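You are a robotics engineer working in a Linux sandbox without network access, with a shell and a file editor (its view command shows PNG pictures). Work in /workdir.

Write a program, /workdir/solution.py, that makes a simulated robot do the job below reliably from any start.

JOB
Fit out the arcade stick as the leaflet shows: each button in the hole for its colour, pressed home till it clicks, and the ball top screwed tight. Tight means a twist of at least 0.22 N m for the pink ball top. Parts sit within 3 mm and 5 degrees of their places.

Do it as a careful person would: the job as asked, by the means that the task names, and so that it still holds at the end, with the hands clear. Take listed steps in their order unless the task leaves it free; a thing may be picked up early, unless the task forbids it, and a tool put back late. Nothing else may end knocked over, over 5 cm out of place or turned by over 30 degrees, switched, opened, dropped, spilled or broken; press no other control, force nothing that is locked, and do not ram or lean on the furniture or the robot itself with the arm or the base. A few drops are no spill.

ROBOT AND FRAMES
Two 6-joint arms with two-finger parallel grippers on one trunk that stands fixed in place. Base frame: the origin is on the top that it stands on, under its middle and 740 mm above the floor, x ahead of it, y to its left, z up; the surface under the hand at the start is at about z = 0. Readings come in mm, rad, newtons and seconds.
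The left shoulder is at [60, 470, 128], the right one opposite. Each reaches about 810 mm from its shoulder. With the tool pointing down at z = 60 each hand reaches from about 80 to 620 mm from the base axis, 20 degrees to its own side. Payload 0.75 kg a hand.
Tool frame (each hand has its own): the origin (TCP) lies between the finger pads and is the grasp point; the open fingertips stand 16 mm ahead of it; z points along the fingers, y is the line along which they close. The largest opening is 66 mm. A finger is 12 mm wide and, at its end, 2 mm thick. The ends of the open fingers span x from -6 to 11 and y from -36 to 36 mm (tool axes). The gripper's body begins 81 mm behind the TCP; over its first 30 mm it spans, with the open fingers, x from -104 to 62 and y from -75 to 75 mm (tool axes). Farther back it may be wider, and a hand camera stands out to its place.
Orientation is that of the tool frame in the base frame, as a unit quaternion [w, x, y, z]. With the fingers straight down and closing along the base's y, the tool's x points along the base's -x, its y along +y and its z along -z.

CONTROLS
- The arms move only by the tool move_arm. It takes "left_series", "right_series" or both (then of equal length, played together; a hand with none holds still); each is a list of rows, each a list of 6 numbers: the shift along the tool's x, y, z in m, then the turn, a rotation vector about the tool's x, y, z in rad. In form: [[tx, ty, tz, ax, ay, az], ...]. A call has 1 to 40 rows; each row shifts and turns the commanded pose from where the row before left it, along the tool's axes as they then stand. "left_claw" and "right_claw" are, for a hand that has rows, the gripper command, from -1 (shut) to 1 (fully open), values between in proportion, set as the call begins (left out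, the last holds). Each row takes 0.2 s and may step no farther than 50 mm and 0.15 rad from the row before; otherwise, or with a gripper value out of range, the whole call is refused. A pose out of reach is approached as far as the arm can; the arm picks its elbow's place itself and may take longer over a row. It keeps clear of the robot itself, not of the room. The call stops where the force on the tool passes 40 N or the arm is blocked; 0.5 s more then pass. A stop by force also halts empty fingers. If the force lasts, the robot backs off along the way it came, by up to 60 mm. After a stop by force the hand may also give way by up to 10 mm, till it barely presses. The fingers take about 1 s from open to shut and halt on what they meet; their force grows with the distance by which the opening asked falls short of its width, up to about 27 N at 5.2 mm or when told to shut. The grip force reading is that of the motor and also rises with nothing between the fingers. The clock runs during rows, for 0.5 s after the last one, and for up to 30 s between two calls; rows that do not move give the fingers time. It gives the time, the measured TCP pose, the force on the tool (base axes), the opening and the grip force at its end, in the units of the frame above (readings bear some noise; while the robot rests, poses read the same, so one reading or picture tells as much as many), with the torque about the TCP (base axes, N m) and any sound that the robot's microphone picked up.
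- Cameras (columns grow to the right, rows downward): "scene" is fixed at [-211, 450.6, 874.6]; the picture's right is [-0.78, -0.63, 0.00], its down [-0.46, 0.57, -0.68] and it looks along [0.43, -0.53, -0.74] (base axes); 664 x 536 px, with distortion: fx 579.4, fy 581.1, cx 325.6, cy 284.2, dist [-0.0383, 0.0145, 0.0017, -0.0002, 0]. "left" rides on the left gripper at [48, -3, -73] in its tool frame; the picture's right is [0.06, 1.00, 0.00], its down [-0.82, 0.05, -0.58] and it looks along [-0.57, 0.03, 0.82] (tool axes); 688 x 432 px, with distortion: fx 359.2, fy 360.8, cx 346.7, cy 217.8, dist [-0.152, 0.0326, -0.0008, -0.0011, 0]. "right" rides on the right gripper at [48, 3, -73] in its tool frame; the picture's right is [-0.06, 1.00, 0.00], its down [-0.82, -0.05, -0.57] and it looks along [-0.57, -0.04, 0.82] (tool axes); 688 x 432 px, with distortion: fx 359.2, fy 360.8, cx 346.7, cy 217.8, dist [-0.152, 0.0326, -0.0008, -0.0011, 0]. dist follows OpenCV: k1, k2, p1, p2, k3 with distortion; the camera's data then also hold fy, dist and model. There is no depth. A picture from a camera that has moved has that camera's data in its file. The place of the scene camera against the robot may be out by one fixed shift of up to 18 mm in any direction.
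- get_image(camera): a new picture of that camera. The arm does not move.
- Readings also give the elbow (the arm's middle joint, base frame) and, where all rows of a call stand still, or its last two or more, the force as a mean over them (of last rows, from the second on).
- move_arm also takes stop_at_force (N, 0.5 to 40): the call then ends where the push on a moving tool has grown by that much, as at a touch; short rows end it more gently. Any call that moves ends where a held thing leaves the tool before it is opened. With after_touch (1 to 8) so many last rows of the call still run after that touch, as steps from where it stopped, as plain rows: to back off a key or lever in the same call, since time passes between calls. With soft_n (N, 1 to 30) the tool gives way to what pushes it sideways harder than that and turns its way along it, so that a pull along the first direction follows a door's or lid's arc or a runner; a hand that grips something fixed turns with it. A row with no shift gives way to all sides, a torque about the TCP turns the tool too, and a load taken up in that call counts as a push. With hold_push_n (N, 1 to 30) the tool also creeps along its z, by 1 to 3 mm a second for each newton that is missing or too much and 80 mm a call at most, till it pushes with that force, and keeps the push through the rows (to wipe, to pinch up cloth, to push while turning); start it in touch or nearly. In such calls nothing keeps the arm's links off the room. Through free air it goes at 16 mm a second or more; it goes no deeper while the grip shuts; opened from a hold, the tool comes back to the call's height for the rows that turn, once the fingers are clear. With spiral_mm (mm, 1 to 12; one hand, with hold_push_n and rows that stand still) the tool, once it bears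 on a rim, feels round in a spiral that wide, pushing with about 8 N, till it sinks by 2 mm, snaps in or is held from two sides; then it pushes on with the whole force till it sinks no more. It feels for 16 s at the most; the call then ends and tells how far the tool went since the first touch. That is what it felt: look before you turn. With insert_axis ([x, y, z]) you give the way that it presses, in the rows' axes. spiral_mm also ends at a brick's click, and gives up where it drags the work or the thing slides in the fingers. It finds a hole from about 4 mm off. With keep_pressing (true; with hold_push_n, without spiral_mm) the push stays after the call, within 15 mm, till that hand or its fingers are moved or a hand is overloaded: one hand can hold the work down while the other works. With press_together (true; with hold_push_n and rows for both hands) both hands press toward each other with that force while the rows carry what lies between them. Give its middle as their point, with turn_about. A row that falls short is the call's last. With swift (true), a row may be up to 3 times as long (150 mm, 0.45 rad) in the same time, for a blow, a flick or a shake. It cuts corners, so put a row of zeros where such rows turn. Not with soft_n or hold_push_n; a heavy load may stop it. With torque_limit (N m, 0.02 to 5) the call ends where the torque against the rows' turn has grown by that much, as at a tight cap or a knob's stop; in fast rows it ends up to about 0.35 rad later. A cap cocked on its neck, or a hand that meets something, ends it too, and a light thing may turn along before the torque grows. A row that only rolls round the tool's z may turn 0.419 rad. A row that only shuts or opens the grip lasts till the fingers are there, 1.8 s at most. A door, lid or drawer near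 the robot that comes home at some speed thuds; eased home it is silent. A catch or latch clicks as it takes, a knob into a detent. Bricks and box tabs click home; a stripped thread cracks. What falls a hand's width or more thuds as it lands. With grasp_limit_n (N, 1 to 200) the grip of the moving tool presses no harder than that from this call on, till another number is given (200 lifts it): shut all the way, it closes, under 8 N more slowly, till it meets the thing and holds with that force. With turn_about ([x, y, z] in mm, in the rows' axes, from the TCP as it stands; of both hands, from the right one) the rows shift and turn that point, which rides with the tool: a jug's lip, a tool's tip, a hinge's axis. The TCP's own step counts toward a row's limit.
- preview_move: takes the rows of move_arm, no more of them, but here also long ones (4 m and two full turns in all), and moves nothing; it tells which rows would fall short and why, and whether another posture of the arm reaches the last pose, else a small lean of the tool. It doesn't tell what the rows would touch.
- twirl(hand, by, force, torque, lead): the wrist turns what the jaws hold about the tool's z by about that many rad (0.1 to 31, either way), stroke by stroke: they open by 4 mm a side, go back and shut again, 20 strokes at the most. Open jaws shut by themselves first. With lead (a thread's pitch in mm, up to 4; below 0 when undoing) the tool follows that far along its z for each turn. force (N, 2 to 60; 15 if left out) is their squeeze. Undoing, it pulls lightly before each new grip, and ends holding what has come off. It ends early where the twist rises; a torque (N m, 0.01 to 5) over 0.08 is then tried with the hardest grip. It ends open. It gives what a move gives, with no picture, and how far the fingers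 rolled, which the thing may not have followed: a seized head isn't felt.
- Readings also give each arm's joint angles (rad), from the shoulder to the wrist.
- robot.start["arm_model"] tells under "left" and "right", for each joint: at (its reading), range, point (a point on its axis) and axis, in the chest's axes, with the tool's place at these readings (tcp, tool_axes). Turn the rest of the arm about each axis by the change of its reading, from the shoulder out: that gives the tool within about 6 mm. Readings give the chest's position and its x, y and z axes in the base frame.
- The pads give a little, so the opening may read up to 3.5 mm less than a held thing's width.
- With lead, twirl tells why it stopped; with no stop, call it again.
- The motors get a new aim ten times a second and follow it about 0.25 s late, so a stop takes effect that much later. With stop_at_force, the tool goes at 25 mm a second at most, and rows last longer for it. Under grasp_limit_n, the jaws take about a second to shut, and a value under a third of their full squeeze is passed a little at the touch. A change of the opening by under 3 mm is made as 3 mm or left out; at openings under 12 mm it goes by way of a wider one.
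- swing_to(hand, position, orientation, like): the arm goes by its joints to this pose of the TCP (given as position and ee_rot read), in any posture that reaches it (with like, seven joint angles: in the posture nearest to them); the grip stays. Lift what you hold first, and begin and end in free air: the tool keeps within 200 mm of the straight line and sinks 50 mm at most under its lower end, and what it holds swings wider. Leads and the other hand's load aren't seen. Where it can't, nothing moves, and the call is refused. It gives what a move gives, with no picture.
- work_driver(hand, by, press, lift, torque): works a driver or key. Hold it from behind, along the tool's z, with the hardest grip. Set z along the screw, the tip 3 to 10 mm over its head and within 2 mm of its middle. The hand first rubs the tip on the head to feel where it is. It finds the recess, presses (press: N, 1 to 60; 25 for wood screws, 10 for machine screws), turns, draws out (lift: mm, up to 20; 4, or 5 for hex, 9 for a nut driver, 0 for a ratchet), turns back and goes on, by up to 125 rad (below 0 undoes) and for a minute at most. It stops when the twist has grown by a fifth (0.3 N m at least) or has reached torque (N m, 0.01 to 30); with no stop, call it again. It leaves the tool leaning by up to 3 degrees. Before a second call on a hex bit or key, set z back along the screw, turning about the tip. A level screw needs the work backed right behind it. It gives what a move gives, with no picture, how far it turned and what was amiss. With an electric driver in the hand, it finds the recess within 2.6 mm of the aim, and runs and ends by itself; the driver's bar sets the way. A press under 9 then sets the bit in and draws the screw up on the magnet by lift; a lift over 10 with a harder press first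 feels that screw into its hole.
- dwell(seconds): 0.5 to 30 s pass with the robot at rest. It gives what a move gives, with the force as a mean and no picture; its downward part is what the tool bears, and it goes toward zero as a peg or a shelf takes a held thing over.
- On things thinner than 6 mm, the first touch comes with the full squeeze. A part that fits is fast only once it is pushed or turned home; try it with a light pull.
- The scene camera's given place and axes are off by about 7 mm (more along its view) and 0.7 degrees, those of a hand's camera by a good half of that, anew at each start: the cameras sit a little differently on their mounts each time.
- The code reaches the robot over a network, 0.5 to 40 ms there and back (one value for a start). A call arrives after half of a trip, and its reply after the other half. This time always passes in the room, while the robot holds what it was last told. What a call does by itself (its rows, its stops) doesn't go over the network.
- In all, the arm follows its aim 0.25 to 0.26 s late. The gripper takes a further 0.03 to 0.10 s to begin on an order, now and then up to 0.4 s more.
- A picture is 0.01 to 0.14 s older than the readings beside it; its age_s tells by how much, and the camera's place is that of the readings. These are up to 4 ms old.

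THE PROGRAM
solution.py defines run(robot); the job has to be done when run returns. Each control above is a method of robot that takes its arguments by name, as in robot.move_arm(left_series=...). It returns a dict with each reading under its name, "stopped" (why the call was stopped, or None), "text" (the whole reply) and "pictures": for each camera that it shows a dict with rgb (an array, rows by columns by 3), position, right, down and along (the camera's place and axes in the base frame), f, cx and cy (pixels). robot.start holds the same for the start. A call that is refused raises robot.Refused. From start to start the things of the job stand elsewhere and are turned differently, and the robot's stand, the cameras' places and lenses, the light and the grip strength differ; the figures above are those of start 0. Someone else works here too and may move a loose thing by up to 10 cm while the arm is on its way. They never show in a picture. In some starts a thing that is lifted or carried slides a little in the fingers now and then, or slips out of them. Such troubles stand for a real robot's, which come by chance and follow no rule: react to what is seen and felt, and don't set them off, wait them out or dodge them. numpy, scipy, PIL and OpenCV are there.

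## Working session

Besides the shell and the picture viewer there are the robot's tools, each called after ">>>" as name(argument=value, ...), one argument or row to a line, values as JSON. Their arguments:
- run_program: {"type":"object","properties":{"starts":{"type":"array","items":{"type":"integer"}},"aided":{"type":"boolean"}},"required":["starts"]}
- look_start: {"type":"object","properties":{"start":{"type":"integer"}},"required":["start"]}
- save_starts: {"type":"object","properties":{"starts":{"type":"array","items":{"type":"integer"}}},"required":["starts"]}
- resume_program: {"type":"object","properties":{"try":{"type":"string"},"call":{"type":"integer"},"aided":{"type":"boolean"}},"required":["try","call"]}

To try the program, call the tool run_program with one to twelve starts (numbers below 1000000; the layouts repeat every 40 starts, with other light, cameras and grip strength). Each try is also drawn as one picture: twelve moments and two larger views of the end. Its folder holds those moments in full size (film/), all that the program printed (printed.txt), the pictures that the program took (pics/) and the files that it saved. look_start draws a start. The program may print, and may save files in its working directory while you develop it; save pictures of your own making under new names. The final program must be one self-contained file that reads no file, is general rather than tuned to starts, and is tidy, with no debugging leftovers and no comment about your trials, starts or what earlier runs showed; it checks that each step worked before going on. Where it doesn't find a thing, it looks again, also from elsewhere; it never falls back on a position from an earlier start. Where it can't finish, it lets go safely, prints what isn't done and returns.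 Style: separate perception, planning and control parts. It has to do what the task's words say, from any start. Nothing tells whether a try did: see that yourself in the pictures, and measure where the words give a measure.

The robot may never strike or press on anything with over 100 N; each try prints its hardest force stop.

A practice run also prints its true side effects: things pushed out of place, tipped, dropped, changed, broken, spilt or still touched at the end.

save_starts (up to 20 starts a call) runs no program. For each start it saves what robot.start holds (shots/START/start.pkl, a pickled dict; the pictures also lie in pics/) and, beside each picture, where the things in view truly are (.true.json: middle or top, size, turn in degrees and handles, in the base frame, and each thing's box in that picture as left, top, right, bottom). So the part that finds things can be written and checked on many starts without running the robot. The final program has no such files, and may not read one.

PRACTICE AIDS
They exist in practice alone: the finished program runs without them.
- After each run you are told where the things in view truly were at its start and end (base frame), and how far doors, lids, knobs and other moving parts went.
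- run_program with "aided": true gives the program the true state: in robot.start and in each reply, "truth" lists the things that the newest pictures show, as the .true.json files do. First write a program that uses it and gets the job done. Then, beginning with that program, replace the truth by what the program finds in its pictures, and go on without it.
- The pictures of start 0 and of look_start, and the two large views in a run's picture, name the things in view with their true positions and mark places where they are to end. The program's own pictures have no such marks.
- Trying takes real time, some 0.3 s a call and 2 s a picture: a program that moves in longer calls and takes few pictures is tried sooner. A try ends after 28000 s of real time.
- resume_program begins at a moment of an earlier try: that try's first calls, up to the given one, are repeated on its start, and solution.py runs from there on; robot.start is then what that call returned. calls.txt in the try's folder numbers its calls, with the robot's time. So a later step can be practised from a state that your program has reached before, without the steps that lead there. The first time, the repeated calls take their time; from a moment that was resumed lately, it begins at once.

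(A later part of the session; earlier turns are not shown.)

View /workdir/dev/a.png

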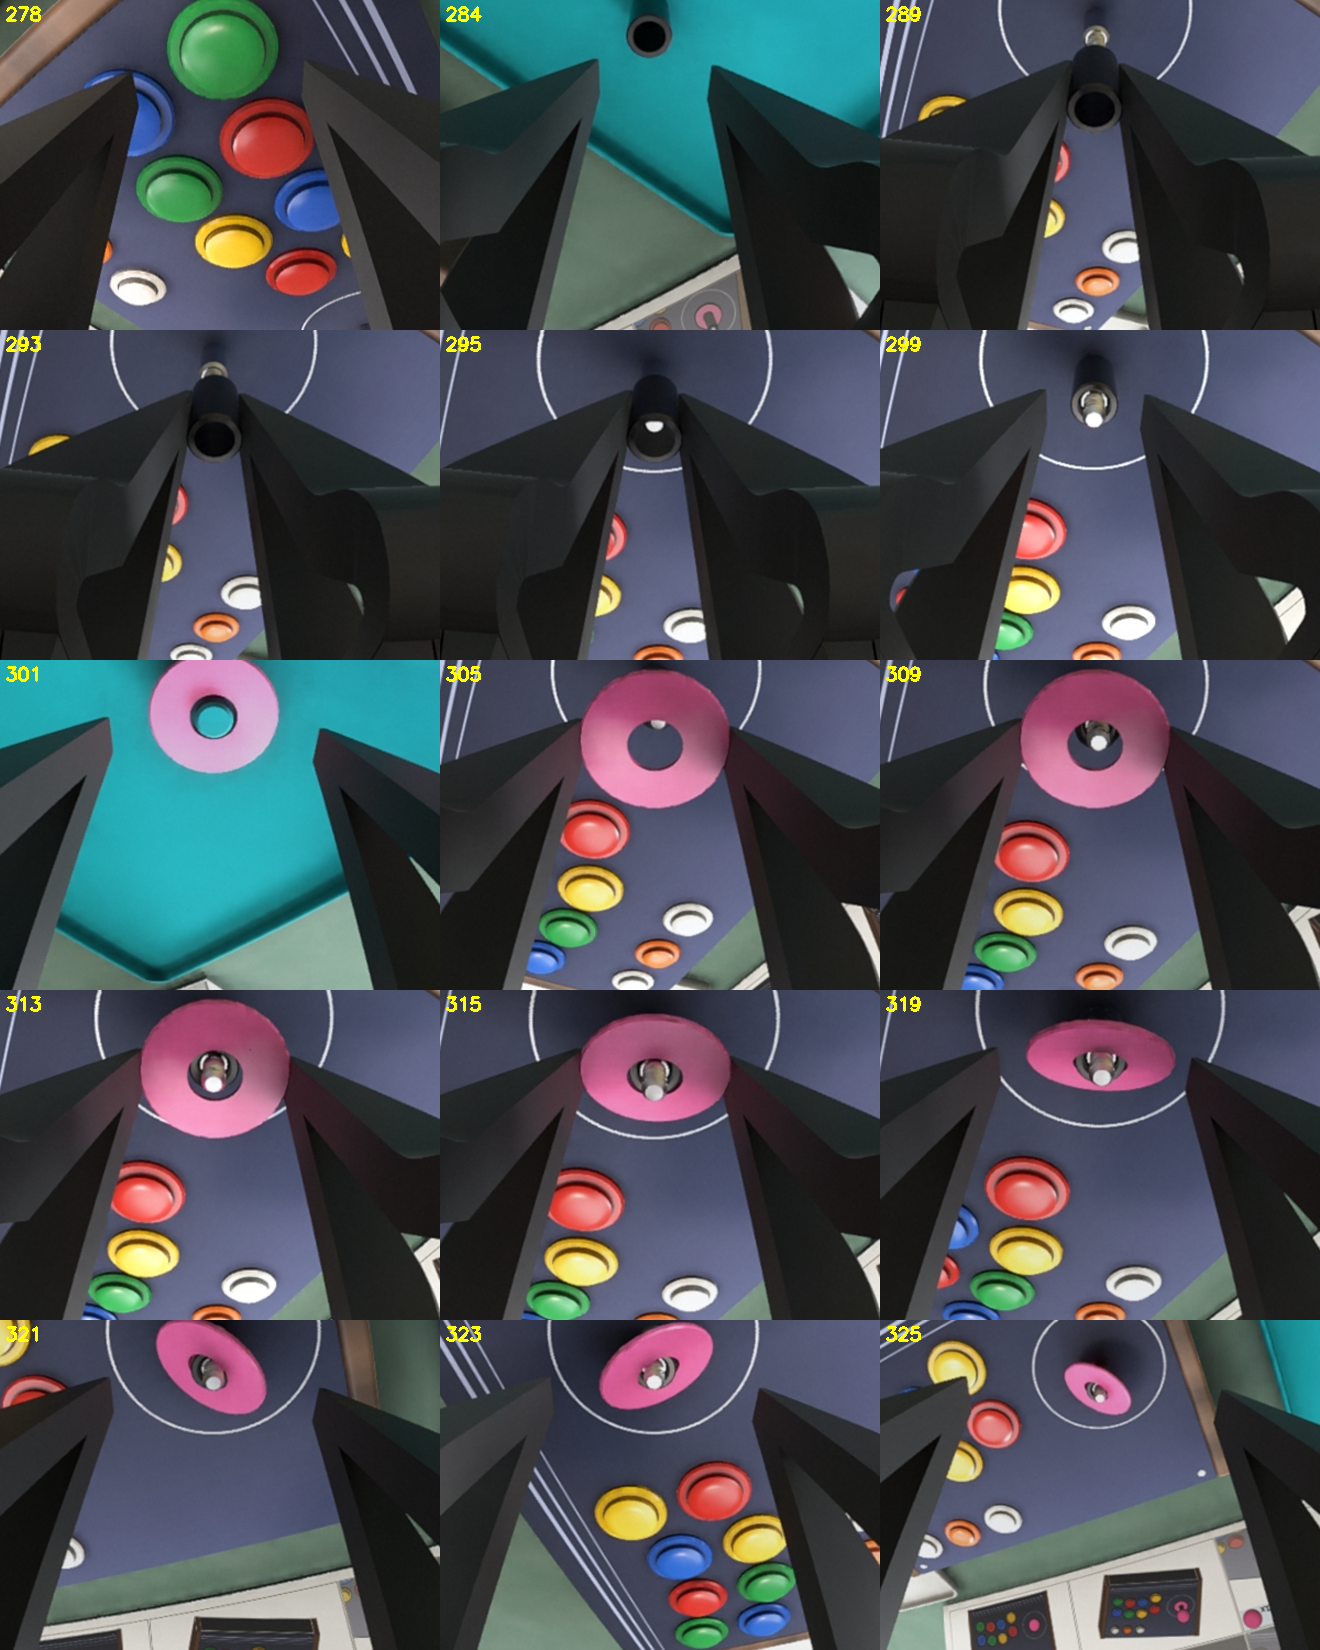

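```bash
cd /workdir && cat dev/src/f_bench.py
```

```text
# ---- the bench ----------------------------------------------------------------------

# Parts are looked for in this part of the table: x from, x to, y to either side. The leaflet stands behind it.
WORK_AREA = (60.0, 465.0, 640.0)
ARM_BASE_RADIUS = 100.0
CLEAR_HOLE = 0.25  # the least contrast of the ball top's hole


@dataclass
class View:
    """A picture from a hand's camera, with that arm's motor angles and opening."""
    hand: str
    q: np.ndarray
    gap: float
    picture: Picture


class Bench:
    """What is known about the case and the parts."""

    def __init__(self, chains):
        self.calibration = Calibration(chains)
        self.seated = {}  # the kind of button in each filled hole
        self.stack = []  # the kinds on the shaft
        self.loose = []
        self.held = dict.fromkeys(HANDS)  # a part with its pose in the tool frame

    @property
    def case(self):
        return self.calibration.case()

    def on_panel(self, points):
        return (np.abs(carry(inverse(self.case), points)[..., :2]) < PANEL_HALF).all(axis=-1)

    def off_holes(self, points):
        """How far points lie from the rim of the nearest hole."""
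        return beside_holes(carry(inverse(self.case), points))

    def ground(self, part):
        """The height of what a loose part rests on."""
        return PANEL_HEIGHT if self.on_panel(part.middle) else max(0.0, part.bottom)

    def beside_case(self, points):
        """How far points lie outside the case's outline."""
        return (np.abs(carry(inverse(self.case), points)[..., :2]) - CASE_HALF).max(axis=-1)

    def fixtures(self):
        """The shapes and poses of the shaft and of what is on it."""
        seats = [(BARE_SHAFT, SHAFT)] + [(kind.shape, seat_of(kind, None)) for kind in self.stack]
        return [(shape, self.case @ pose(None, seat)) for shape, seat in seats]

    def buttons(self):
        """The shapes and poses of the seated buttons."""
        return [(kind.shape, self.case @ pose(None, seat_of(kind, hole))) for hole, kind in self.seated.items()]

    def holds(self, kind, hole):
        """Whether a part has been put into this hole, or onto the shaft."""
        return kind in self.stack if hole is None else hole in self.seated

    def put(self, kind, hole):
        if hole is None:
            self.stack.append(kind)
        else:
            self.seated[hole] = kind

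    def take_back(self, kind, hole):
        if hole is None:
            self.stack.remove(kind)
        else:
            del self.seated[hole]

    def parts_of(self, kind, apart_from=()):
        """The loose parts of a kind that are not at one of these places."""
        return [part for part in self.loose
                if part.kind is kind and all(norm((part.middle - place)[:2]) > 15 for place in apart_from)]

    def forget(self, place):
        """Forget the loose part that was thought to be at a place."""
        self.loose = [part for part in self.loose if norm((part.middle - place)[:2]) > 12]

    def _to_camera(self, view):
        return inverse(self.calibration.camera(view.hand, view.q))

    def _finger_mask(self, view):
        return finger_mask(view.picture, view.gap, inverse(self.calibration.mount(view.hand)), 4)

    def _mask(self, view, things):
        """The pixels that the fingers, what they hold and these shapes and poses may cover."""
        mask, to_camera, held = self._finger_mask(view), self._to_camera(view), self.held[view.hand]
        if held:
            mask |= silhouette(view.picture, held.kind.shape, inverse(self.calibration.mount(view.hand)) @ held.pose)
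        for shape, T in things:
            mask |= silhouette(view.picture, shape, to_camera @ T, max(0.0, PANEL_HEIGHT - T[2, 3]))
        return mask

    def _panel_cover(self, view):
        riding = [(part.kind.shape, part.pose) for part in self.loose if part.middle[2] > PANEL_HEIGHT - 5]
        return self._mask(view, self.fixtures() + riding)

    def see_case(self, view):
        """Refine the case's place. False if it is not about where it was."""
        hidden = self._panel_cover(view)
        for slide, reaches in ((0.2, (7, 4, 2, 2)), (3.0, (16, 11, 7, 4, 2, 2))):
            self.calibration.loosen_case(slide)
            if self.calibration.see_case(view.hand, view.q, view.picture, self.seated, hidden, reaches):
                return True
        return False

    def find_case(self, view):
        """Search a picture from high up for the case. What lies on the case has moved with it."""
        before, riding = self.case, [part for part in self.loose if part.middle[2] > PANEL_HEIGHT - 5]
        if not self.calibration.find_case(view.hand, view.q, view.picture, self.seated, self._mask(view, [])):
            return False
        for part in riding:
            part.pose = self.case @ inverse(before) @ part.pose
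        return True

    def see_held(self, view, slide=2.0):
        """Measure how the part sits in the fingers, by what is above the panel. False if it does not show there."""
        held, mount = self.held[view.hand], self.calibration.mount(view.hand)
        shape, hidden, best = held.kind.shape, self._finger_mask(view), (None, 0.0)
        above = PANEL_HEIGHT + 1 - carry(self.calibration.tool(view.hand, view.q), held.foot)[2]
        guesses = [(slide, (0, 0, 0))] + [(2.0, (x, 0, z)) for x in (0, -5, 5) for z in (0, 5, -5)]
        for spread, shift in guesses:
            spreads = (spread,) * 3 + (0.08 if shape is not BALL else 0.001,) * 2
            guess = inverse(mount) @ shifted(held.pose, shift)
            fit = fit_part(view.picture, shape, hidden, guess, spreads, (9, 6, 4, 3, 2, 2), above)
            if fit[1] > best[1] + 0.05:
                best = fit
            if best[1] > 0.78:
                break
        held.quality = best[1]
        if held.quality > 0.5:
            held.pose = mount @ best[0]
        return held.quality > 0.5

    def see_fitted(self, view, kind, seat):
        """The pose, in the case's frame, of a part that is on its way into its seat. None if it is not there."""
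        shape, to_camera = kind.shape, self._to_camera(view) @ self.case
        hidden, fits = self._finger_mask(view), []
        for height in (0.5, 4, 8, 13, 18):
            guess = to_camera @ pose(None, seat + height * UP)
            tilt = 0.001 if shape is BALL else 0.005 * height
            fits.append(fit_part(view.picture, shape, hidden, guess, (0.5, 0.5, 2, tilt, tilt), (7, 4, 3, 2, 2),
                                 -seat[2] - height))
            if fits[-1][1] > 0.8:
                break
        fitted, quality = max(fits, key=lambda fit: fit[1])
        colour = 1.0 if shape is SLEEVE else colour_shares(view.picture, kind, fitted, shape.rim * UP[None])[0]
        self.last = "q %.2f colour %.2f" % (quality, colour) #DEV
        return inverse(to_camera) @ fitted if quality > 0.6 and colour > 0.3 else None

    def _places(self, view, radius, shape, height):
        """Where about the tool a part could be seen: points at a height over the table or over the panel."""
        camera = inverse(self._to_camera(view))[:3, 3]
        steps = np.arange(-radius, radius, max(1.2, camera[2] / 130))
        grid = np.stack(np.meshgrid(steps, steps, [0.0]), axis=-1).reshape(-1, 3)
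        grid[:, :2] += self.calibration.tool(view.hand, view.q)[:2, 3]
        grid = grid[(grid[:, 0] > WORK_AREA[0]) & (grid[:, 0] < WORK_AREA[1]) & (np.abs(grid[:, 1]) < WORK_AREA[2])]
        for chain in self.calibration.chains.values():
            grid = grid[np.linalg.norm((grid - chain.shoulder)[:, :2], axis=1) > ARM_BASE_RADIUS]
        low = grid[self.beside_case(grid) > shape.radius - 3]
        low[:, 2] = (PEG_HEIGHT if shape is WASHER else TRAY_HEIGHT) + height
        entry = low + (camera - low) * ((PANEL_HEIGHT - low[:, 2:]) / (camera[2] - low[:, 2:]))
        return np.vstack([low[~self.on_panel(entry)], grid[self.on_panel(grid)] + (PANEL_HEIGHT + height) * UP])

    def _sight(self, view, kind):
        """The picture, the pixels in it where no loose part of a kind can show, and the way into the camera's frame."""
        things = self.fixtures() + (self.buttons() if kind is not BALL_TOP else [])
        return view.picture, self._mask(view, things), self._to_camera(view)

    def see_parts(self, view, radius=260.0):
        """Find the parts that stand within a radius of the tool, and keep them in mind."""
        found = []
        for kind in KINDS:
            rims = self._places(view, radius, kind.shape, kind.shape.rim)
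            found += find_standing(*self._sight(view, kind), kind, rims[self.off_holes(rims) > 0])
        kept = []
        for part in sorted(found, key=lambda part: -part.quality):
            if not any(part.overlaps(other) for other in kept):
                kept.append(part)
        self.loose = [part for part in self.loose if not any(part.overlaps(other) for other in kept)] + kept
        self.seen = kept #DEV
        return kept

    def _toppled(self, view, kind, near=None):
        """The ways in which a view lets parts of a kind lie, anywhere or near a point."""
        middles = self._places(view, 260, kind.shape, min(kind.shape.radius, 13))
        if near is not None:
            middles = middles[np.linalg.norm((middles - near)[:, :2], axis=1) < 22]
        if kind is SHAFT_SLEEVE:
            middles = middles[self.off_holes(middles) > 3]
        return find_toppled(*self._sight(view, kind), kind, middles)

    def see_toppled(self, views, kind, apart_from, least_quality=0.7):
        """Keep in mind the likeliest place, apart from those given, at which a part of a kind has fallen over."""
        guesses = [part for view in views if kind.shape in TOPPLED for part in self._toppled(view, kind)
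                   if part.quality > least_quality and all(norm((part.middle - place)[:2]) > 15 for place in apart_from)
                   and not any(part.overlaps(other) for other in self.loose)]
        best = sorted(guesses, key=lambda part: -part.quality)[:1]
        note("toppled?", best) #DEV
        self.loose += best
        return best

    def see_again(self, view, part):
        """Measure anew where a part is, however it lies. False if it is not about there."""
        picture, hidden, to_camera = self._sight(view, part.kind)
        fitted, part.quality = max((fit_toppled(picture, TOPPLED.get(part.kind.shape, BALL), hidden,
                                                to_camera @ shifted(part.pose, shift), 0.02)
                                    for shift in [(0, 0, 0), *4 * circle(6)]), key=lambda fit: fit[1])
        if part.quality < 0.55:
            return False
        part.pose = inverse(to_camera) @ fitted
        if self.on_panel(part.middle) and self.off_holes(part.middle) > part.kind.shape.radius:
            ray = part.middle - inverse(to_camera)[:3, 3]
            part.pose = shifted(part.pose, ray * np.clip(PANEL_HEIGHT - part.bottom, -6, 6) / ray[2])
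        return True

    def see_how_it_lies(self, views, part):
        """Find a button or the sleeve in views from several sides. None if it is not there."""
        kind, sights = part.kind, [self._sight(view, part.kind) for view in views]
        guesses = [guess for view in views for guess in self._toppled(view, kind, part.middle)[:4]]
        for guess in guesses:
            scores = [fit_toppled(picture, TOPPLED[kind.shape], hidden, to_camera @ guess.pose, 0.05)[1]
                      for picture, hidden, to_camera in sights]
            guess.quality, guess.sure, guess.examined = np.mean(sorted(scores)[1:]), True, True
        note("ways", sorted(guesses, key=lambda guess: -guess.quality)[:1]) #DEV
        return max((guess for guess in guesses if guess.quality > 0.62), key=lambda guess: guess.quality, default=None)

    def shows_hole(self, view, ball):
        return find_hole(*self._sight(view, BALL_TOP), ball)[0] > CLEAR_HOLE

    def see_how_ball_lies(self, views, ball):
        """Find the ball top and its hole in views from several sides. None if it is not there.

        While the hole does not show, the ball is taken to be upside down: so it gets rolled on in one direction.
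        """
        holes = [find_hole(*self._sight(view, BALL_TOP), ball) for view in views if self.see_again(view, ball)]
        note("holes", [(round(c, 2), a) for c, a in holes]) #DEV
        if not holes:
            return None
        contrast, axis = max(holes, key=lambda hole: hole[0])
        if contrast > CLEAR_HOLE:
            return replace(ball.turned(axis), sure=True)
        return ball if ball.tilt > 0.7 else ball.turned(-UP)
```

```bash
cd /workdir && cat dev/src/g_plan.py dev/src/h_arm.py
```

```text
# =====================================================================================
# Planning
# =====================================================================================

LEANS = np.radians([0, 10, 20, 30])
NEAREST = (138.0, 150.0, 187.0, 212.0)  # at each lean, how near to its own shoulder a hand can work
BALL_STRETCH = 0.97  # the share of its length that an arm may use to turn the ball top
FINGERTIP = np.array([3.3, 0.0, 16.0])  # the middle of the shut fingers' end, in the tool frame
MAST = [(0.0, 0.0, 48.0, 130.0), (-25.0, 0.0, 25.0, 900.0)]  # its foot and its pole: x, y, radius and top


def opening_for(shape):
    return 2 * shape.radius + 16


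def grasp_pose(shape, foot, axes):
    """The tool pose with these axes that grips a standing part."""
    height, x, z = shape.grip
    return pose(axes, foot + height * UP - axes @ [x, 0, z])


def placing_pose(held, foot, axes):
    """The tool pose, with about these axes, that holds a part upright with its foot at a point."""
    axes = turn_onto(axes @ held.pose[:3, 2], UP) @ axes
    return pose(axes, foot - axes @ held.foot)


def above_ground(T, ground):
    """The tool pose, raised as far as need be to keep the fingertips out of the ground."""
    return shifted(T, max(0.0, ground - carry(T, [FINGER_FAR_TIP, FINGER_NEAR_TIP])[:, 2].min()) * UP)


def fallen_grasp(part, ground, axes):
    """The tool pose with these axes that grips a part however it lies: if upside down, then near its foot."""
    shape = part.kind.shape
    height, x, z = shape.grip
    if shape is BALL:
        x, z = FINGERTIP[0], FINGERTIP[2] - 4.5
    elif shape is SLEEVE or part.width(axes[:, 1]) == shape.height:
        height = shape.height / 2
    elif part.tilt > 1.9:
        height = shape.height - height
    return above_ground(pose(axes, carry(part.pose, height * UP) - axes @ [x, 0, z]), ground + 1)


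def resting_pose(held, spot, axes):
    """The tool pose with these axes at which a held part touches down on a spot."""
    part = replace(held, pose=pose(axes) @ held.pose)
    return pose(axes, spot - [*part.middle[:2], part.bottom])


def backed_off(T):
    return shifted(T, -30 * T[:3, 2])


def sinking(kind, above, depth):
    """The steps down, twists and radii of search that work a part from above its seat to a depth in it."""
    quick, slow = int(above / 2) + 1, 18 if kind is DUST_WASHER else 11
    steps = np.arange(quick + slow + 2)
    if kind is BALL_TOP:
        twists = -0.08 * steps
    else:
        twists = 0.12 * np.resize([0, 1, 2, 2, 1, 0, -1, -2, -2, -1], len(steps)) * np.minimum(1, steps[::-1] / 2)
    search = 1.5 * np.clip((steps[:-2] - quick) / 8, 0, 1) * (kind is DUST_WASHER)
    return [above / quick] * quick + [depth / slow] * slow, twists, search


def overview(place):
    """The tool pose for looking over the table about a place."""
    return pose(pointing_down(0, -0.15), [place[0], place[1], 210])


def hand_points(opening):
    """Points on the outside of the fingers, the gripper's body and the camera, in the tool frame."""
    points = []
    for share in np.linspace(0, 1, 8):
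        z, thickness = 16 - 60 * share, 2.5 + 25 * share
        for x in np.linspace(-1.5 - 22 * share, 8.1 + 12 * share, 3):
            points += [(x, side * (opening / 2 + y), z) for side in (1, -1) for y in (0, thickness)]
    points += [(x, y, -81) for x in np.linspace(-104, 62, 7) for y in np.linspace(-75, 75, 7)
               if np.hypot(x / 104, y / 75) < 1.07]
    points += [(x, y, z) for x, z in ((35, -78), (70, -58)) for y in (-22, 0, 22)]
    return np.array(points)


@dataclass
class Route:
    """A hand takes a part to its place, or else to a spot on the panel from which the other hand can."""
    part: Part
    hand: str
    lean: float
    spot: np.ndarray
    effort: float


class Planner:
    """Chooses hands, tool poses and paths from what is known about the bench."""

    def __init__(self, bench):
        self.bench, self.chains = bench, bench.calibration.chains

    # ---- room

    def _posts(self, spared):
        """The things in the way as upright cylinders: x, y, radius and top."""
        things = self.bench.fixtures() + self.bench.buttons()
        things += [(part.kind.shape, part.pose) for part in self.bench.loose if part is not spared]
        return np.array([(*T[:2, 3], shape.radius, T[2, 3] + shape.height) for shape, T in things])

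    def _room(self, points, spared=None, support=False):
        """How far the nearest of these points stays from the things; with support, the panel does not count."""
        posts = np.vstack([self._posts(spared), MAST])
        beside = np.linalg.norm(points[:, None, :2] - posts[:, :2], axis=2) - posts[:, 2]
        room = np.maximum(beside, points[:, None, 2] - posts[:, 3]).min()
        room = min(room, (WORK_AREA[1] + 0.6 * points[:, 2] - points[:, 0]).min())
        if support:
            return room
        return min(room, np.maximum(self.bench.beside_case(points), points[:, 2] - PANEL_HEIGHT).min())

    def cruising_height(self):
        """A height that clears everything on the table, wherever it may have been moved."""
        return self._posts(None)[:, 3].max() + 12

    def roll_range(self, tool, roll):
        """How far the wrist, now at roll, can turn either way with room for the hand."""
        points, ends = hand_points(opening_for(BALL)), []
        points = points[points[:, 2] < -30]
        for step in (-0.1, 0.1):
            end = roll
            while end * step < 0.25 and self._room(carry(tool @ pose(rot((end + step - roll) * UP)), points)) > 2:
                end += step
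            ends.append(end)
        return ends

    # ---- reach

    def reaches(self, hand, T, wrist_bend=-np.inf):
        chain = self.chains[hand]
        if chain.stretch(T) > 0.97:
            return False
        q = self.bench.calibration.motors_for(hand, T, chain.posture(T))
        return (norm(self.bench.calibration.tool(hand, q)[:3, 3] - T[:3, 3]) < 1 and q[4] > wrist_bend
                and (q > chain.limits[:, 0] + 0.1).all() and (q < chain.limits[:, 1] - 0.1).all())

    def within_reach(self, hand, T, stretch=0.975):
        """The pose, drawn towards the shoulder as far as need be."""
        chain = self.chains[hand]
        while chain.stretch(T) > stretch:
            T = shifted(T, -3 * bearing(chain.outward(T[:3, 3])))
        return T

    def distance(self, hand, place):
        return norm((place - self.chains[hand].shoulder)[:2])

    def _cramp(self, hand, place, lean, turn=0.0):
        """By how much a place lies too near to the arm's own base."""
        return max(0.0, np.interp(lean, LEANS, NEAREST) + 45 * abs(np.sin(turn)) - self.distance(hand, place))

    def lean_needed(self, hand, shape, foot):
        """The least lean of the tool at which a hand can work at a place, or inf."""
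        chain = self.chains[hand]
        for lean in LEANS:
            if chain.stretch(grasp_pose(shape, foot + 25 * UP, pointing_down(chain.outward(foot), lean))) < 0.965:
                return lean
        return np.inf

    def tool_axes(self, hand, shape, foot, lean, opening, spared=None, shunned=(), least_room=-np.inf):
        """The tool's axes for gripping or placing a part, with room for the hand and few turns of the wrist."""
        outward, points = self.chains[hand].outward(foot), hand_points(opening)
        choices = []
        for turn in np.radians(np.arange(-165, 166, 15)):
            T = grasp_pose(shape, foot, pointing_down(outward + turn, lean))
            room = self._room(carry(T, points), spared, foot[2] > PANEL_HEIGHT - 25)
            repeats = sum(abs(T[:3, 1] @ axes[:3, 1]) > 0.75 for axes in shunned)
            cost = abs(turn) + max(0.0, 10 - room) ** 2 / 25 + 4 * repeats + self._cramp(hand, foot, lean, turn)
            if room > least_room:
                choices.append((cost, T))
        for _, T in sorted(choices, key=lambda choice: choice[0]):
            if self.reaches(hand, shifted(T, 15 * UP)):
                return T[:3, :3]
        return None

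    def picking_axes(self, hand, part, least_lean, shunned):
        """The tool's axes for picking a part up. The tool leans further where there is no room for it otherwise."""
        shape = part.kind.shape
        for lean in LEANS[LEANS >= least_lean]:
            axes = self.tool_axes(hand, shape, part.foot, lean, opening_for(shape), part, shunned, -1.0)
            if axes is not None:
                return axes
        return None

    def placing_axes(self, hand, held, foot):
        """The tool's axes for putting a held part upright at a place, with the lean that it was gripped with."""
        shape, lean = held.kind.shape, LEANS[np.abs(np.sin(LEANS) + held.pose[0, 2]).argmin()]
        return self.tool_axes(hand, shape, foot, lean, 2 * shape.radius + 8)

    def turning_pose(self, hand, foot, axes):
        """The pose, with about these axes, that grips the ball top as upright as the arm's reach allows."""
        chain = self.chains[hand]
        for lean in np.radians(np.arange(16)):
            T = grasp_pose(BALL, foot, turn_onto(axes[:, 2], pointing_down(chain.outward(foot), lean)[:, 2]) @ axes)
            if chain.stretch(T) < BALL_STRETCH:
                break
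        return T

    # ---- standing parts up

    def _tipping_axes(self, hand, place):
        """Tool axes in all directions and with steep leans either way, each with how awkward it is."""
        outward = self.chains[hand].outward(place)
        return [(0.03 * abs(turn) + 0.1 * abs(lean), pointing_down(outward + turn, lean))
                for turn in np.radians(np.arange(-170, 171, 10)) for lean in np.radians(np.arange(-40, 41, 10))]

    def _can_tip(self, hand, T, opening, ground, spared=None):
        """Whether a hand can come to a steeply leaning pose, and leave it, with room all round."""
        points = hand_points(opening)
        body, swept = carry(T, points[points[:, 2] < -50]), np.vstack([carry(T, points), carry(backed_off(T), points)])
        return (body[:, 2].min() > max(ground + 10, 40) and self._room(swept, spared, ground == PANEL_HEIGHT) > 1
                and self.distance(hand, self.chains[hand].wrist(T)) > 140 and self.distance(hand, T[:3, 3]) > 190
                and all(self.reaches(hand, S, 0.3) for S in (T, shifted(backed_off(T), (120 - T[2, 3]) * UP))))

    def righting_axes(self, hand, part, shunned):
        """The tool's axes for gripping a fallen part, as nearly from its top as room and reach allow.

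        Either end of the sleeve may be its top. Where nothing else will do, a part is gripped by its ends.
        """
        axis, shape, ground, choices = part.pose[:3, 2], part.kind.shape, self.bench.ground(part), []
        for cost, axes in self._tipping_axes(hand, part.middle):
            askew, repeats = abs(axes[:, 1] @ axis), sum(norm(rotvec(axes.T @ other)) < 0.3 for other in shunned)
            off_top = min(angle_between(-axes[:, 2], top) for top in ((axis, -axis) if shape is SLEEVE else (axis,)))
            if askew < 0.2 or askew > 0.98 or shape is BALL:
                choices.append((cost + off_top + 2 * askew + repeats, axes))
        for _, axes in sorted(choices, key=lambda choice: choice[0]):
            if self._can_tip(hand, fallen_grasp(part, ground, axes), part.width(axes[:, 1]) + 16, ground, part):
                return axes
        return None

    def _most_upright(self, hand, held, spots):
        """The spot and the tool's axes with which a held part comes down most nearly upright, and its tilt there."""
        choices = [(cost + 0.02 * rank, angle_between(axes @ held.pose[:3, 2], UP), spot, axes)
                   for rank, spot in enumerate(spots) for cost, axes in self._tipping_axes(hand, spot)]
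        for _, tilt, spot, axes in sorted(choices, key=lambda choice: choice[0] + choice[1]):
            if self._can_tip(hand, resting_pose(held, spot, axes), held.width([0, 1, 0]) + 14, PANEL_HEIGHT):
                return spot, axes, tilt
        return None

    def resting_place(self, hand, held):
        """The spot on the panel, the tool's axes and the tilt with which to put a held part down, or None.

        A ball top that would not come to stand goes into the nest.
        """
        spots = sorted(self.resting_spots(held), key=lambda spot: self.distance(hand, spot[0]) / 500 + 5 / spot[1])
        place = self._most_upright(hand, held, [spot for spot, _ in spots[:16:2]])
        if held.kind is BALL_TOP and (place is None or place[2] > STEADY_TILT):
            return self._most_upright(hand, held, [carry(self.bench.case, NEST)]) or place
        return place

    # ---- routes

    def resting_spots(self, part):
        """The free places on the panel where a part can be set down, each with its room."""
        shape, spots = part.kind.shape, []
        posts = self._posts(part)
        for x in np.arange(-110.0, 111, 10):
            for y in np.arange(-75.0, 76, 10):
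                foot = carry(self.bench.case, [x, y, 0])
                room = min(beside_holes(np.array([x, y])) - 2, (PANEL_HALF - np.abs([x, y])).min() + 6,
                           (np.linalg.norm(posts[:, :2] - foot[:2], axis=1) - posts[:, 2]).min() - 12) - shape.radius
                if room > 5:
                    spots.append((foot, room))
        return spots

    def route(self, parts, hole):
        """The best way to bring one of these parts nearer to its place, or None."""
        return min((route for part in parts for route in self._routes(part, hole)),
                   key=lambda route: route.effort, default=None)

    def _routes(self, part, hole):
        shape, goal = part.kind.shape, carry(self.bench.case, entry_of(hole))
        doubt, spots = 25 * max(0.0, 0.88 - part.quality), self.resting_spots(part)
        at_goal = {hand: self.lean_needed(hand, shape, goal) for hand in HANDS}
        takers = [hand for hand in HANDS if shape is not BALL or at_goal[hand] == 0] or [self.nearest_hand(goal)]
        for hand in HANDS:
            at_part = self.lean_needed(hand, shape, part.foot)
            lean = max(at_part, at_goal[hand])
            if hand in takers and lean < np.inf:
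                yield Route(part, hand, lean, None, self._effort(hand, lean, part.foot, goal) + doubt)
            for spot, room in spots if at_part < np.inf else ():
                lean = max(at_part, self.lean_needed(hand, shape, spot))
                onward = min(self._effort(taker, max(at_goal[taker], self.lean_needed(taker, shape, spot)), spot, goal)
                             for taker in takers)
                effort = self._effort(hand, lean, part.foot, spot) + onward + 5 / room + doubt
                if effort < np.inf:
                    yield Route(part, hand, lean, spot, effort)

    def _effort(self, hand, lean, *places):
        farthest = max(self.distance(hand, place) for place in places)
        return 1 + (lean / 0.36) ** 2 + farthest / 2000 + self._cramp(hand, places[0], lean)

    def nearest_hand(self, place):
        return min(HANDS, key=lambda hand: self.distance(hand, place))

    def viewpoints(self, near):
        """Hands and tool poses from which to search the table, those that show a point first."""
        views = [(hand, overview([x, side * y])) for hand, side in zip(HANDS, (1, -1))
                 for x in (170, 300, 400) for y in (70, 260, 400, 530)]
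        return sorted((view for view in views if self.reaches(*view)),
                      key=lambda view: norm((view[1][:3, 3] - near)[:2]))


# =====================================================================================
# Control
# =====================================================================================

COMPLIANCE = np.array([1.0, 1.0, 1.0, 4.0, 4.0, 4.0])  # of the joints, against one another


class Trouble(Exception):
    """A step did not work as planned."""


class Stopped(Trouble):
    """An arm met something."""


class CaseMoved(Trouble):
    """The case was found somewhere else."""


class Missing(Trouble):
    """A part is nowhere to be found."""


class Friction:
    """A Kalman filter for the lead that each joint's command needs: a bias, plus or minus a dead band.

    The robot does not tell its commanded pose, so the error in the tally that is kept of it is learned too.
    """

    TALLY, BIAS, SAG, BAND = slice(0, 6), slice(6, 12), slice(12, 14), slice(14, 20)
    SPREAD = np.r_[np.zeros(6), 0.002, 0.006, 0.005, 0.002, 0.004, 0.002, 0.004, 0.004, [0.3] * 6]

    def __init__(self, chain):
        self.chain = chain
        self.x = np.r_[np.zeros(14), 0.8, 0.95, 0.9, 0.6, 0.6, 0.7]
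        self.covariance = np.diag(self.SPREAD ** 2)

    def _model(self, q, direction):
        """The usual bias of each joint, and how the lead follows from x."""
        reach = norm((self.chain.wrist(self.chain.forward(q)) - self.chain.shoulder)[:2])
        H = np.zeros((6, len(self.x)))
        H[:, self.BIAS] = np.eye(6)
        H[1:3, self.SAG] = np.eye(2) * (reach - 450) / 200
        H[:, self.BAND] = np.diag(direction * np.array([3.5, 0.046 * reach, 7.2, 3.0, 6.0, 4.5]) / 1000)
        return np.array([0, -0.026 * reach - 2, -2.7, 0, 0, 0]) / 1000, H

    @staticmethod
    def _at(place):
        """Takes a shift and a turn about the base's origin to a shift and a turn about a place."""
        return np.block([[np.eye(3), np.cross(np.eye(3), place).T], [np.zeros((3, 3)), np.eye(3)]])

    def lead(self, q, direction):
        usual, H = self._model(q, direction)
        return usual + H @ self.x

    def doubt_tally(self, place, shift, turn):
        back = np.linalg.inv(self._at(place))
        self.covariance[self.TALLY, :] = self.covariance[:, self.TALLY] = 0
        self.covariance[self.TALLY, self.TALLY] = back @ np.diag([shift] * 3 + [turn] * 3) ** 2 @ back.T

    def learn(self, q, direction, lead, travel):
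        """Take in the lead with which the joints that have a direction came to rest in free air.

        Returns the correction to the commanded pose, as a pose in the base frame.
        """
        self.covariance[self.BIAS, self.BIAS] += np.eye(6) * (0.0004 + 0.0015 * min(travel, 1.0)) ** 2
        surprise, H, used = lead - self.lead(q, direction), self._model(q, direction)[1], direction != 0
        H[:, self.TALLY] = -np.linalg.solve(self.chain.jacobian(q), self._at(self.chain.forward(q)[:3, 3]))
        H, surprise, noise = H[used], surprise[used], 0.0028 ** 2 * np.eye(used.sum())
        oddness = surprise @ np.linalg.solve(H @ self.covariance @ H.T + noise, surprise) / 40
        if oddness > 1.5: note("SURPRISE", surprise, oddness) #DEV
        noise *= max(1.0, oddness)
        gain = self.covariance @ H.T @ np.linalg.inv(H @ self.covariance @ H.T + noise)
        self.x += gain @ surprise
        self.covariance -= gain @ H @ self.covariance
        self.x[self.BAND] = np.clip(self.x[self.BAND], 0.2, 2.0)
        correction, self.x[self.TALLY] = small_pose(self.x[self.TALLY]), 0
        return correction


class Arm:
    """Moves one arm to true poses, making up for the dead band that friction gives each joint."""

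    def __init__(self, robot, hand, calibration):
        self.robot, self.hand, self.calibration = robot, hand, calibration
        self.chain = calibration.chains[hand]
        self.friction = Friction(self.chain)
        self.reply, self.clicks = robot.start, 0
        self.q, self.mount_errors = self._joints(), []
        self._given_mount(Picture(robot.start["pictures"][hand]))
        self.lose_track()

    # ---- readings

    @property
    def _read_pose(self):
        w, x, y, z = self.reply[self.hand + "_ee_rot"]
        return pose(Rotation.from_quat([x, y, z, w]).as_matrix(), self.reply[self.hand + "_position"])

    def _joints(self):
        return self.chain.solve(self._read_pose, np.array(self.reply[self.hand + "_joint angles"])[self.chain.used])

    def _given_mount(self, picture):
        """Where the pictures' data put the camera on the tool. With it they tell the tool's pose with less noise."""
        self.mount_errors.append(six(inverse(self._read_pose @ MOUNT[self.hand]) @ picture.read_pose))
        return MOUNT[self.hand] @ small_pose(np.median(self.mount_errors[-15:], axis=0))

    def _arrive(self, q):
        self.calibration.moved(self.hand, 250 * norm(q - self.q))
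        self.q = q

    def take(self, reply):
        self.reply = reply
        self.clicks += len(re.findall(r"snap|click", " ".join(re.findall(r"heard:.*", reply["text"]))))
        self._arrive(self._joints())
        return reply

    def lose_track(self):
        """After a call in which the robot moved the command by itself."""
        self.command = self.chain.forward(self.q)
        self.friction.doubt_tally(self.command[:3, 3], 6.0, 0.015)

    @property
    def tool(self):
        return self.calibration.tool(self.hand, self.q)

    @property
    def gap(self):
        return self.reply[self.hand + "_finger_gap"]

    @property
    def force(self):
        return np.array(self.reply[self.hand + "_contact_force"])

    @property
    def twist(self):
        """The torque with which the hand turns something clockwise from above."""
        return self.reply[self.hand + "_ft_torque"][2]

    def view(self):
        reply = self.robot.get_image(camera=self.hand)
        picture = Picture(reply["pictures"][self.hand], self.calibration.tint[self.hand])
        self._arrive(self.chain.solve(picture.read_pose @ inverse(self._given_mount(picture)), self.q))
        return View(self.hand, self.q, self.gap, picture)

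    # ---- motion

    def _path(self, start, target, step):
        """Motor angles along a straight line to the target pose, easing off towards its end."""
        here = self.calibration.tool(self.hand, start)
        end = self.calibration.motors_for(self.hand, target, self.chain.posture(target))
        turn = max(norm(rotvec(here[:3, :3].T @ target[:3, :3])), np.abs(end - start).max() / 1.5)
        length = max(norm(target[:3, 3] - here[:3, 3]), turn * 320, 0.1)
        left = [0.0]
        while left[-1] < length:
            left.append(left[-1] + min(step, 1.5 + 0.8 * left[-1]))
        path = []
        for share in 1 - np.array(left[-2::-1]) / left[-1]:
            q = start + share * (end - start)
            place = here[:3, 3] + share * (target[:3, 3] - here[:3, 3])
            axes = self.calibration.tool(self.hand, q)[:3, :3]
            path.append(self.calibration.motors_for(self.hand, pose(axes, place), q))
        return path

    def _commands(self, path):
        """Joint commands that drag the joints along the path, the way each joint goes last, and from where."""
        commands, direction, last, turned_at = [], np.zeros(6), self.q.copy(), self.q.copy()
        resting = self.chain.solve(self.command, self.q) - self.q
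        resting = np.clip(resting, self.friction.lead(self.q, -0.7), self.friction.lead(self.q, 0.7))
        for q in path:
            moving = (np.abs(q - last) > 0.0015) | ((q - last) * direction > 0)
            turned_at = np.where(moving & (np.sign(q - last) != direction), last, turned_at)
            direction = np.where(moving, np.sign(q - last), direction)
            last = np.where(moving, q, last)
            commands.append(last + np.where(direction == 0, resting, self.friction.lead(q, direction)))
        return commands, direction, turned_at

    def _rows(self, goal):
        """Rows that take the command to a goal. They are rounded as the robot rounds them."""
        rows = []
        while True:
            step = six(inverse(self.command) @ goal)
            parts = max(1, np.ceil(norm(step[:3]) / 48), np.ceil(norm(step[3:]) / 0.145))
            row = np.round(step / parts / [1000, 1000, 1000, 1, 1, 1], 4)
            self.command = self.command @ small_pose(row * [1000, 1000, 1000, 1, 1, 1])
            rows.append(row.tolist())
            if parts == 1:
                return rows

    def _send(self, rows, opening):
        claw = {}
        if opening is not None:
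            claw[self.hand + "_claw"] = float(np.clip(2 * opening / FULL_OPENING - 1, -1, 1))
        for first in range(0, len(rows), 40):
            reply = self.take(self.robot.move_arm(**{self.hand + "_series": rows[first:first + 40]}, **claw))
            if reply["stopped"]:
                self.lose_track()
                raise Stopped("the %s arm was stopped: %s" % (self.hand, reply["stopped"]))
            if "out of reach" in reply["text"]:
                self.lose_track()
                raise Trouble("the %s arm cannot get there" % self.hand)

    def _play(self, commands, opening=None):
        allowed = np.clip(commands, *(self.chain.limits + [0.1, -0.1]).T)
        self._send([row for q in allowed for row in self._rows(self.chain.forward(q))], opening)

    def move(self, *targets, step=35.0, opening=None, free=True):
        """Straight moves from pose to pose, through free air or else into a touch."""
        path = [self.q]
        for target in targets:
            path += self._path(path[-1], target, step)
        commands, direction, turned_at = self._commands(path[1:])
        self._play(commands, opening)
        if norm(self.tool[:3, 3] - targets[-1][:3, 3]) > 30:
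            self.lose_track()
            raise Trouble("the %s arm did not arrive" % self.hand)
        if free:
            self._learn(direction * ((self.q - turned_at) * direction > 0.002), commands[-1], norm(self.q - path[0]))

    def _learn(self, direction, command, travel):
        self.command = self.friction.learn(self.q, direction, command - self.q, travel) @ self.command

    def approach(self, target):
        """Back off and come down slowly, each joint always from the same side: so the error repeats and is learned."""
        goal = self.calibration.motors_for(self.hand, target, self.q)
        descent = goal - self.calibration.motors_for(self.hand, shifted(target, 8 * UP), goal)
        sideways = self.chain.jacobian(goal)[:3]
        usual = np.array([1, 1, 1, -np.sign(sideways[:, 0] @ sideways[:, 3]), 1, 1])
        way = np.where(np.abs(descent) > 0.002, np.sign(descent), usual)
        run_up, lead = way * np.maximum(np.abs(descent), 0.012), self.friction.lead(goal, way)
        self._play([goal - run_up + self.friction.lead(goal, -way)] * 2
                   + list(np.linspace(goal - run_up, goal, 6)[1:] + lead))
        self._learn(way, goal + lead, 0.2)

    def twist_down(self, centre, drops, twists, search):
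        """Sink by these steps while twisting about an upright line, so that friction cannot jam a fit.

        Each step comes with a radius in which the waist and the wrist feel about.
        """
        start, path = self.tool, [self.q]
        for drop, twist in zip(np.cumsum([*drops, 0, 0]), twists):
            T = pose(rot(twist * UP), centre - drop * UP) @ shifted(start, -centre)
            path.append(self.calibration.motors_for(self.hand, T, path[-1]))
        path, levers = np.array(path[1:]), np.linalg.norm(self.chain.jacobian(self.q)[:3], axis=0)
        for joint, pace in ((0, 0.9), (4, 1.25)):
            path[:-2, joint] += search * np.sin(pace * np.arange(len(drops))) / levers[joint]
        self._play(self._commands(path)[0])

    def relax(self, target):
        """Aim at a pose close by from the middle of each dead band, so that no joint creeps away from it."""
        goal = self.calibration.motors_for(self.hand, target, self.q)
        self._play([goal + self.friction.lead(goal, np.zeros(6))])

    @property
    def roll(self):
        return self.q[5] * self.chain.sense

    def roll_to(self, roll, pace=0.41, **limits):
        """Turn the wrist alone, clockwise from above as roll grows. Returns why it was stopped, or None."""
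        count = int(abs(roll - self.roll) / pace) + 1
        step = round((roll - self.roll) / count, 4)
        self.command = self.command @ pose(rot(count * step * UP))
        reply = self.take(self.robot.move_arm(**{self.hand + "_series": [[0, 0, 0, 0, 0, step]] * count}, **limits))
        if reply["stopped"]:
            self.lose_track()
        return reply["stopped"]

    def shove(self, target, beyond):
        """Aim lower than a pose at which the tool bears on something, so that it presses there."""
        goal = self.calibration.motors_for(self.hand, target, self.q)
        down = (self.calibration.motors_for(self.hand, shifted(target, -UP), goal) - goal)
        lever = -self.chain.jacobian(goal)[2]
        give = lever * COMPLIANCE / (lever ** 2 @ COMPLIANCE)
        end = goal + beyond * give + self.friction.lead(goal, np.sign(down) * (np.abs(down) > 3e-4))
        self._play(np.linspace(self.chain.solve(self.command, self.q), end, 5)[1:])

    def grip(self, opening):
        self._send([[0] * 6], opening)
```

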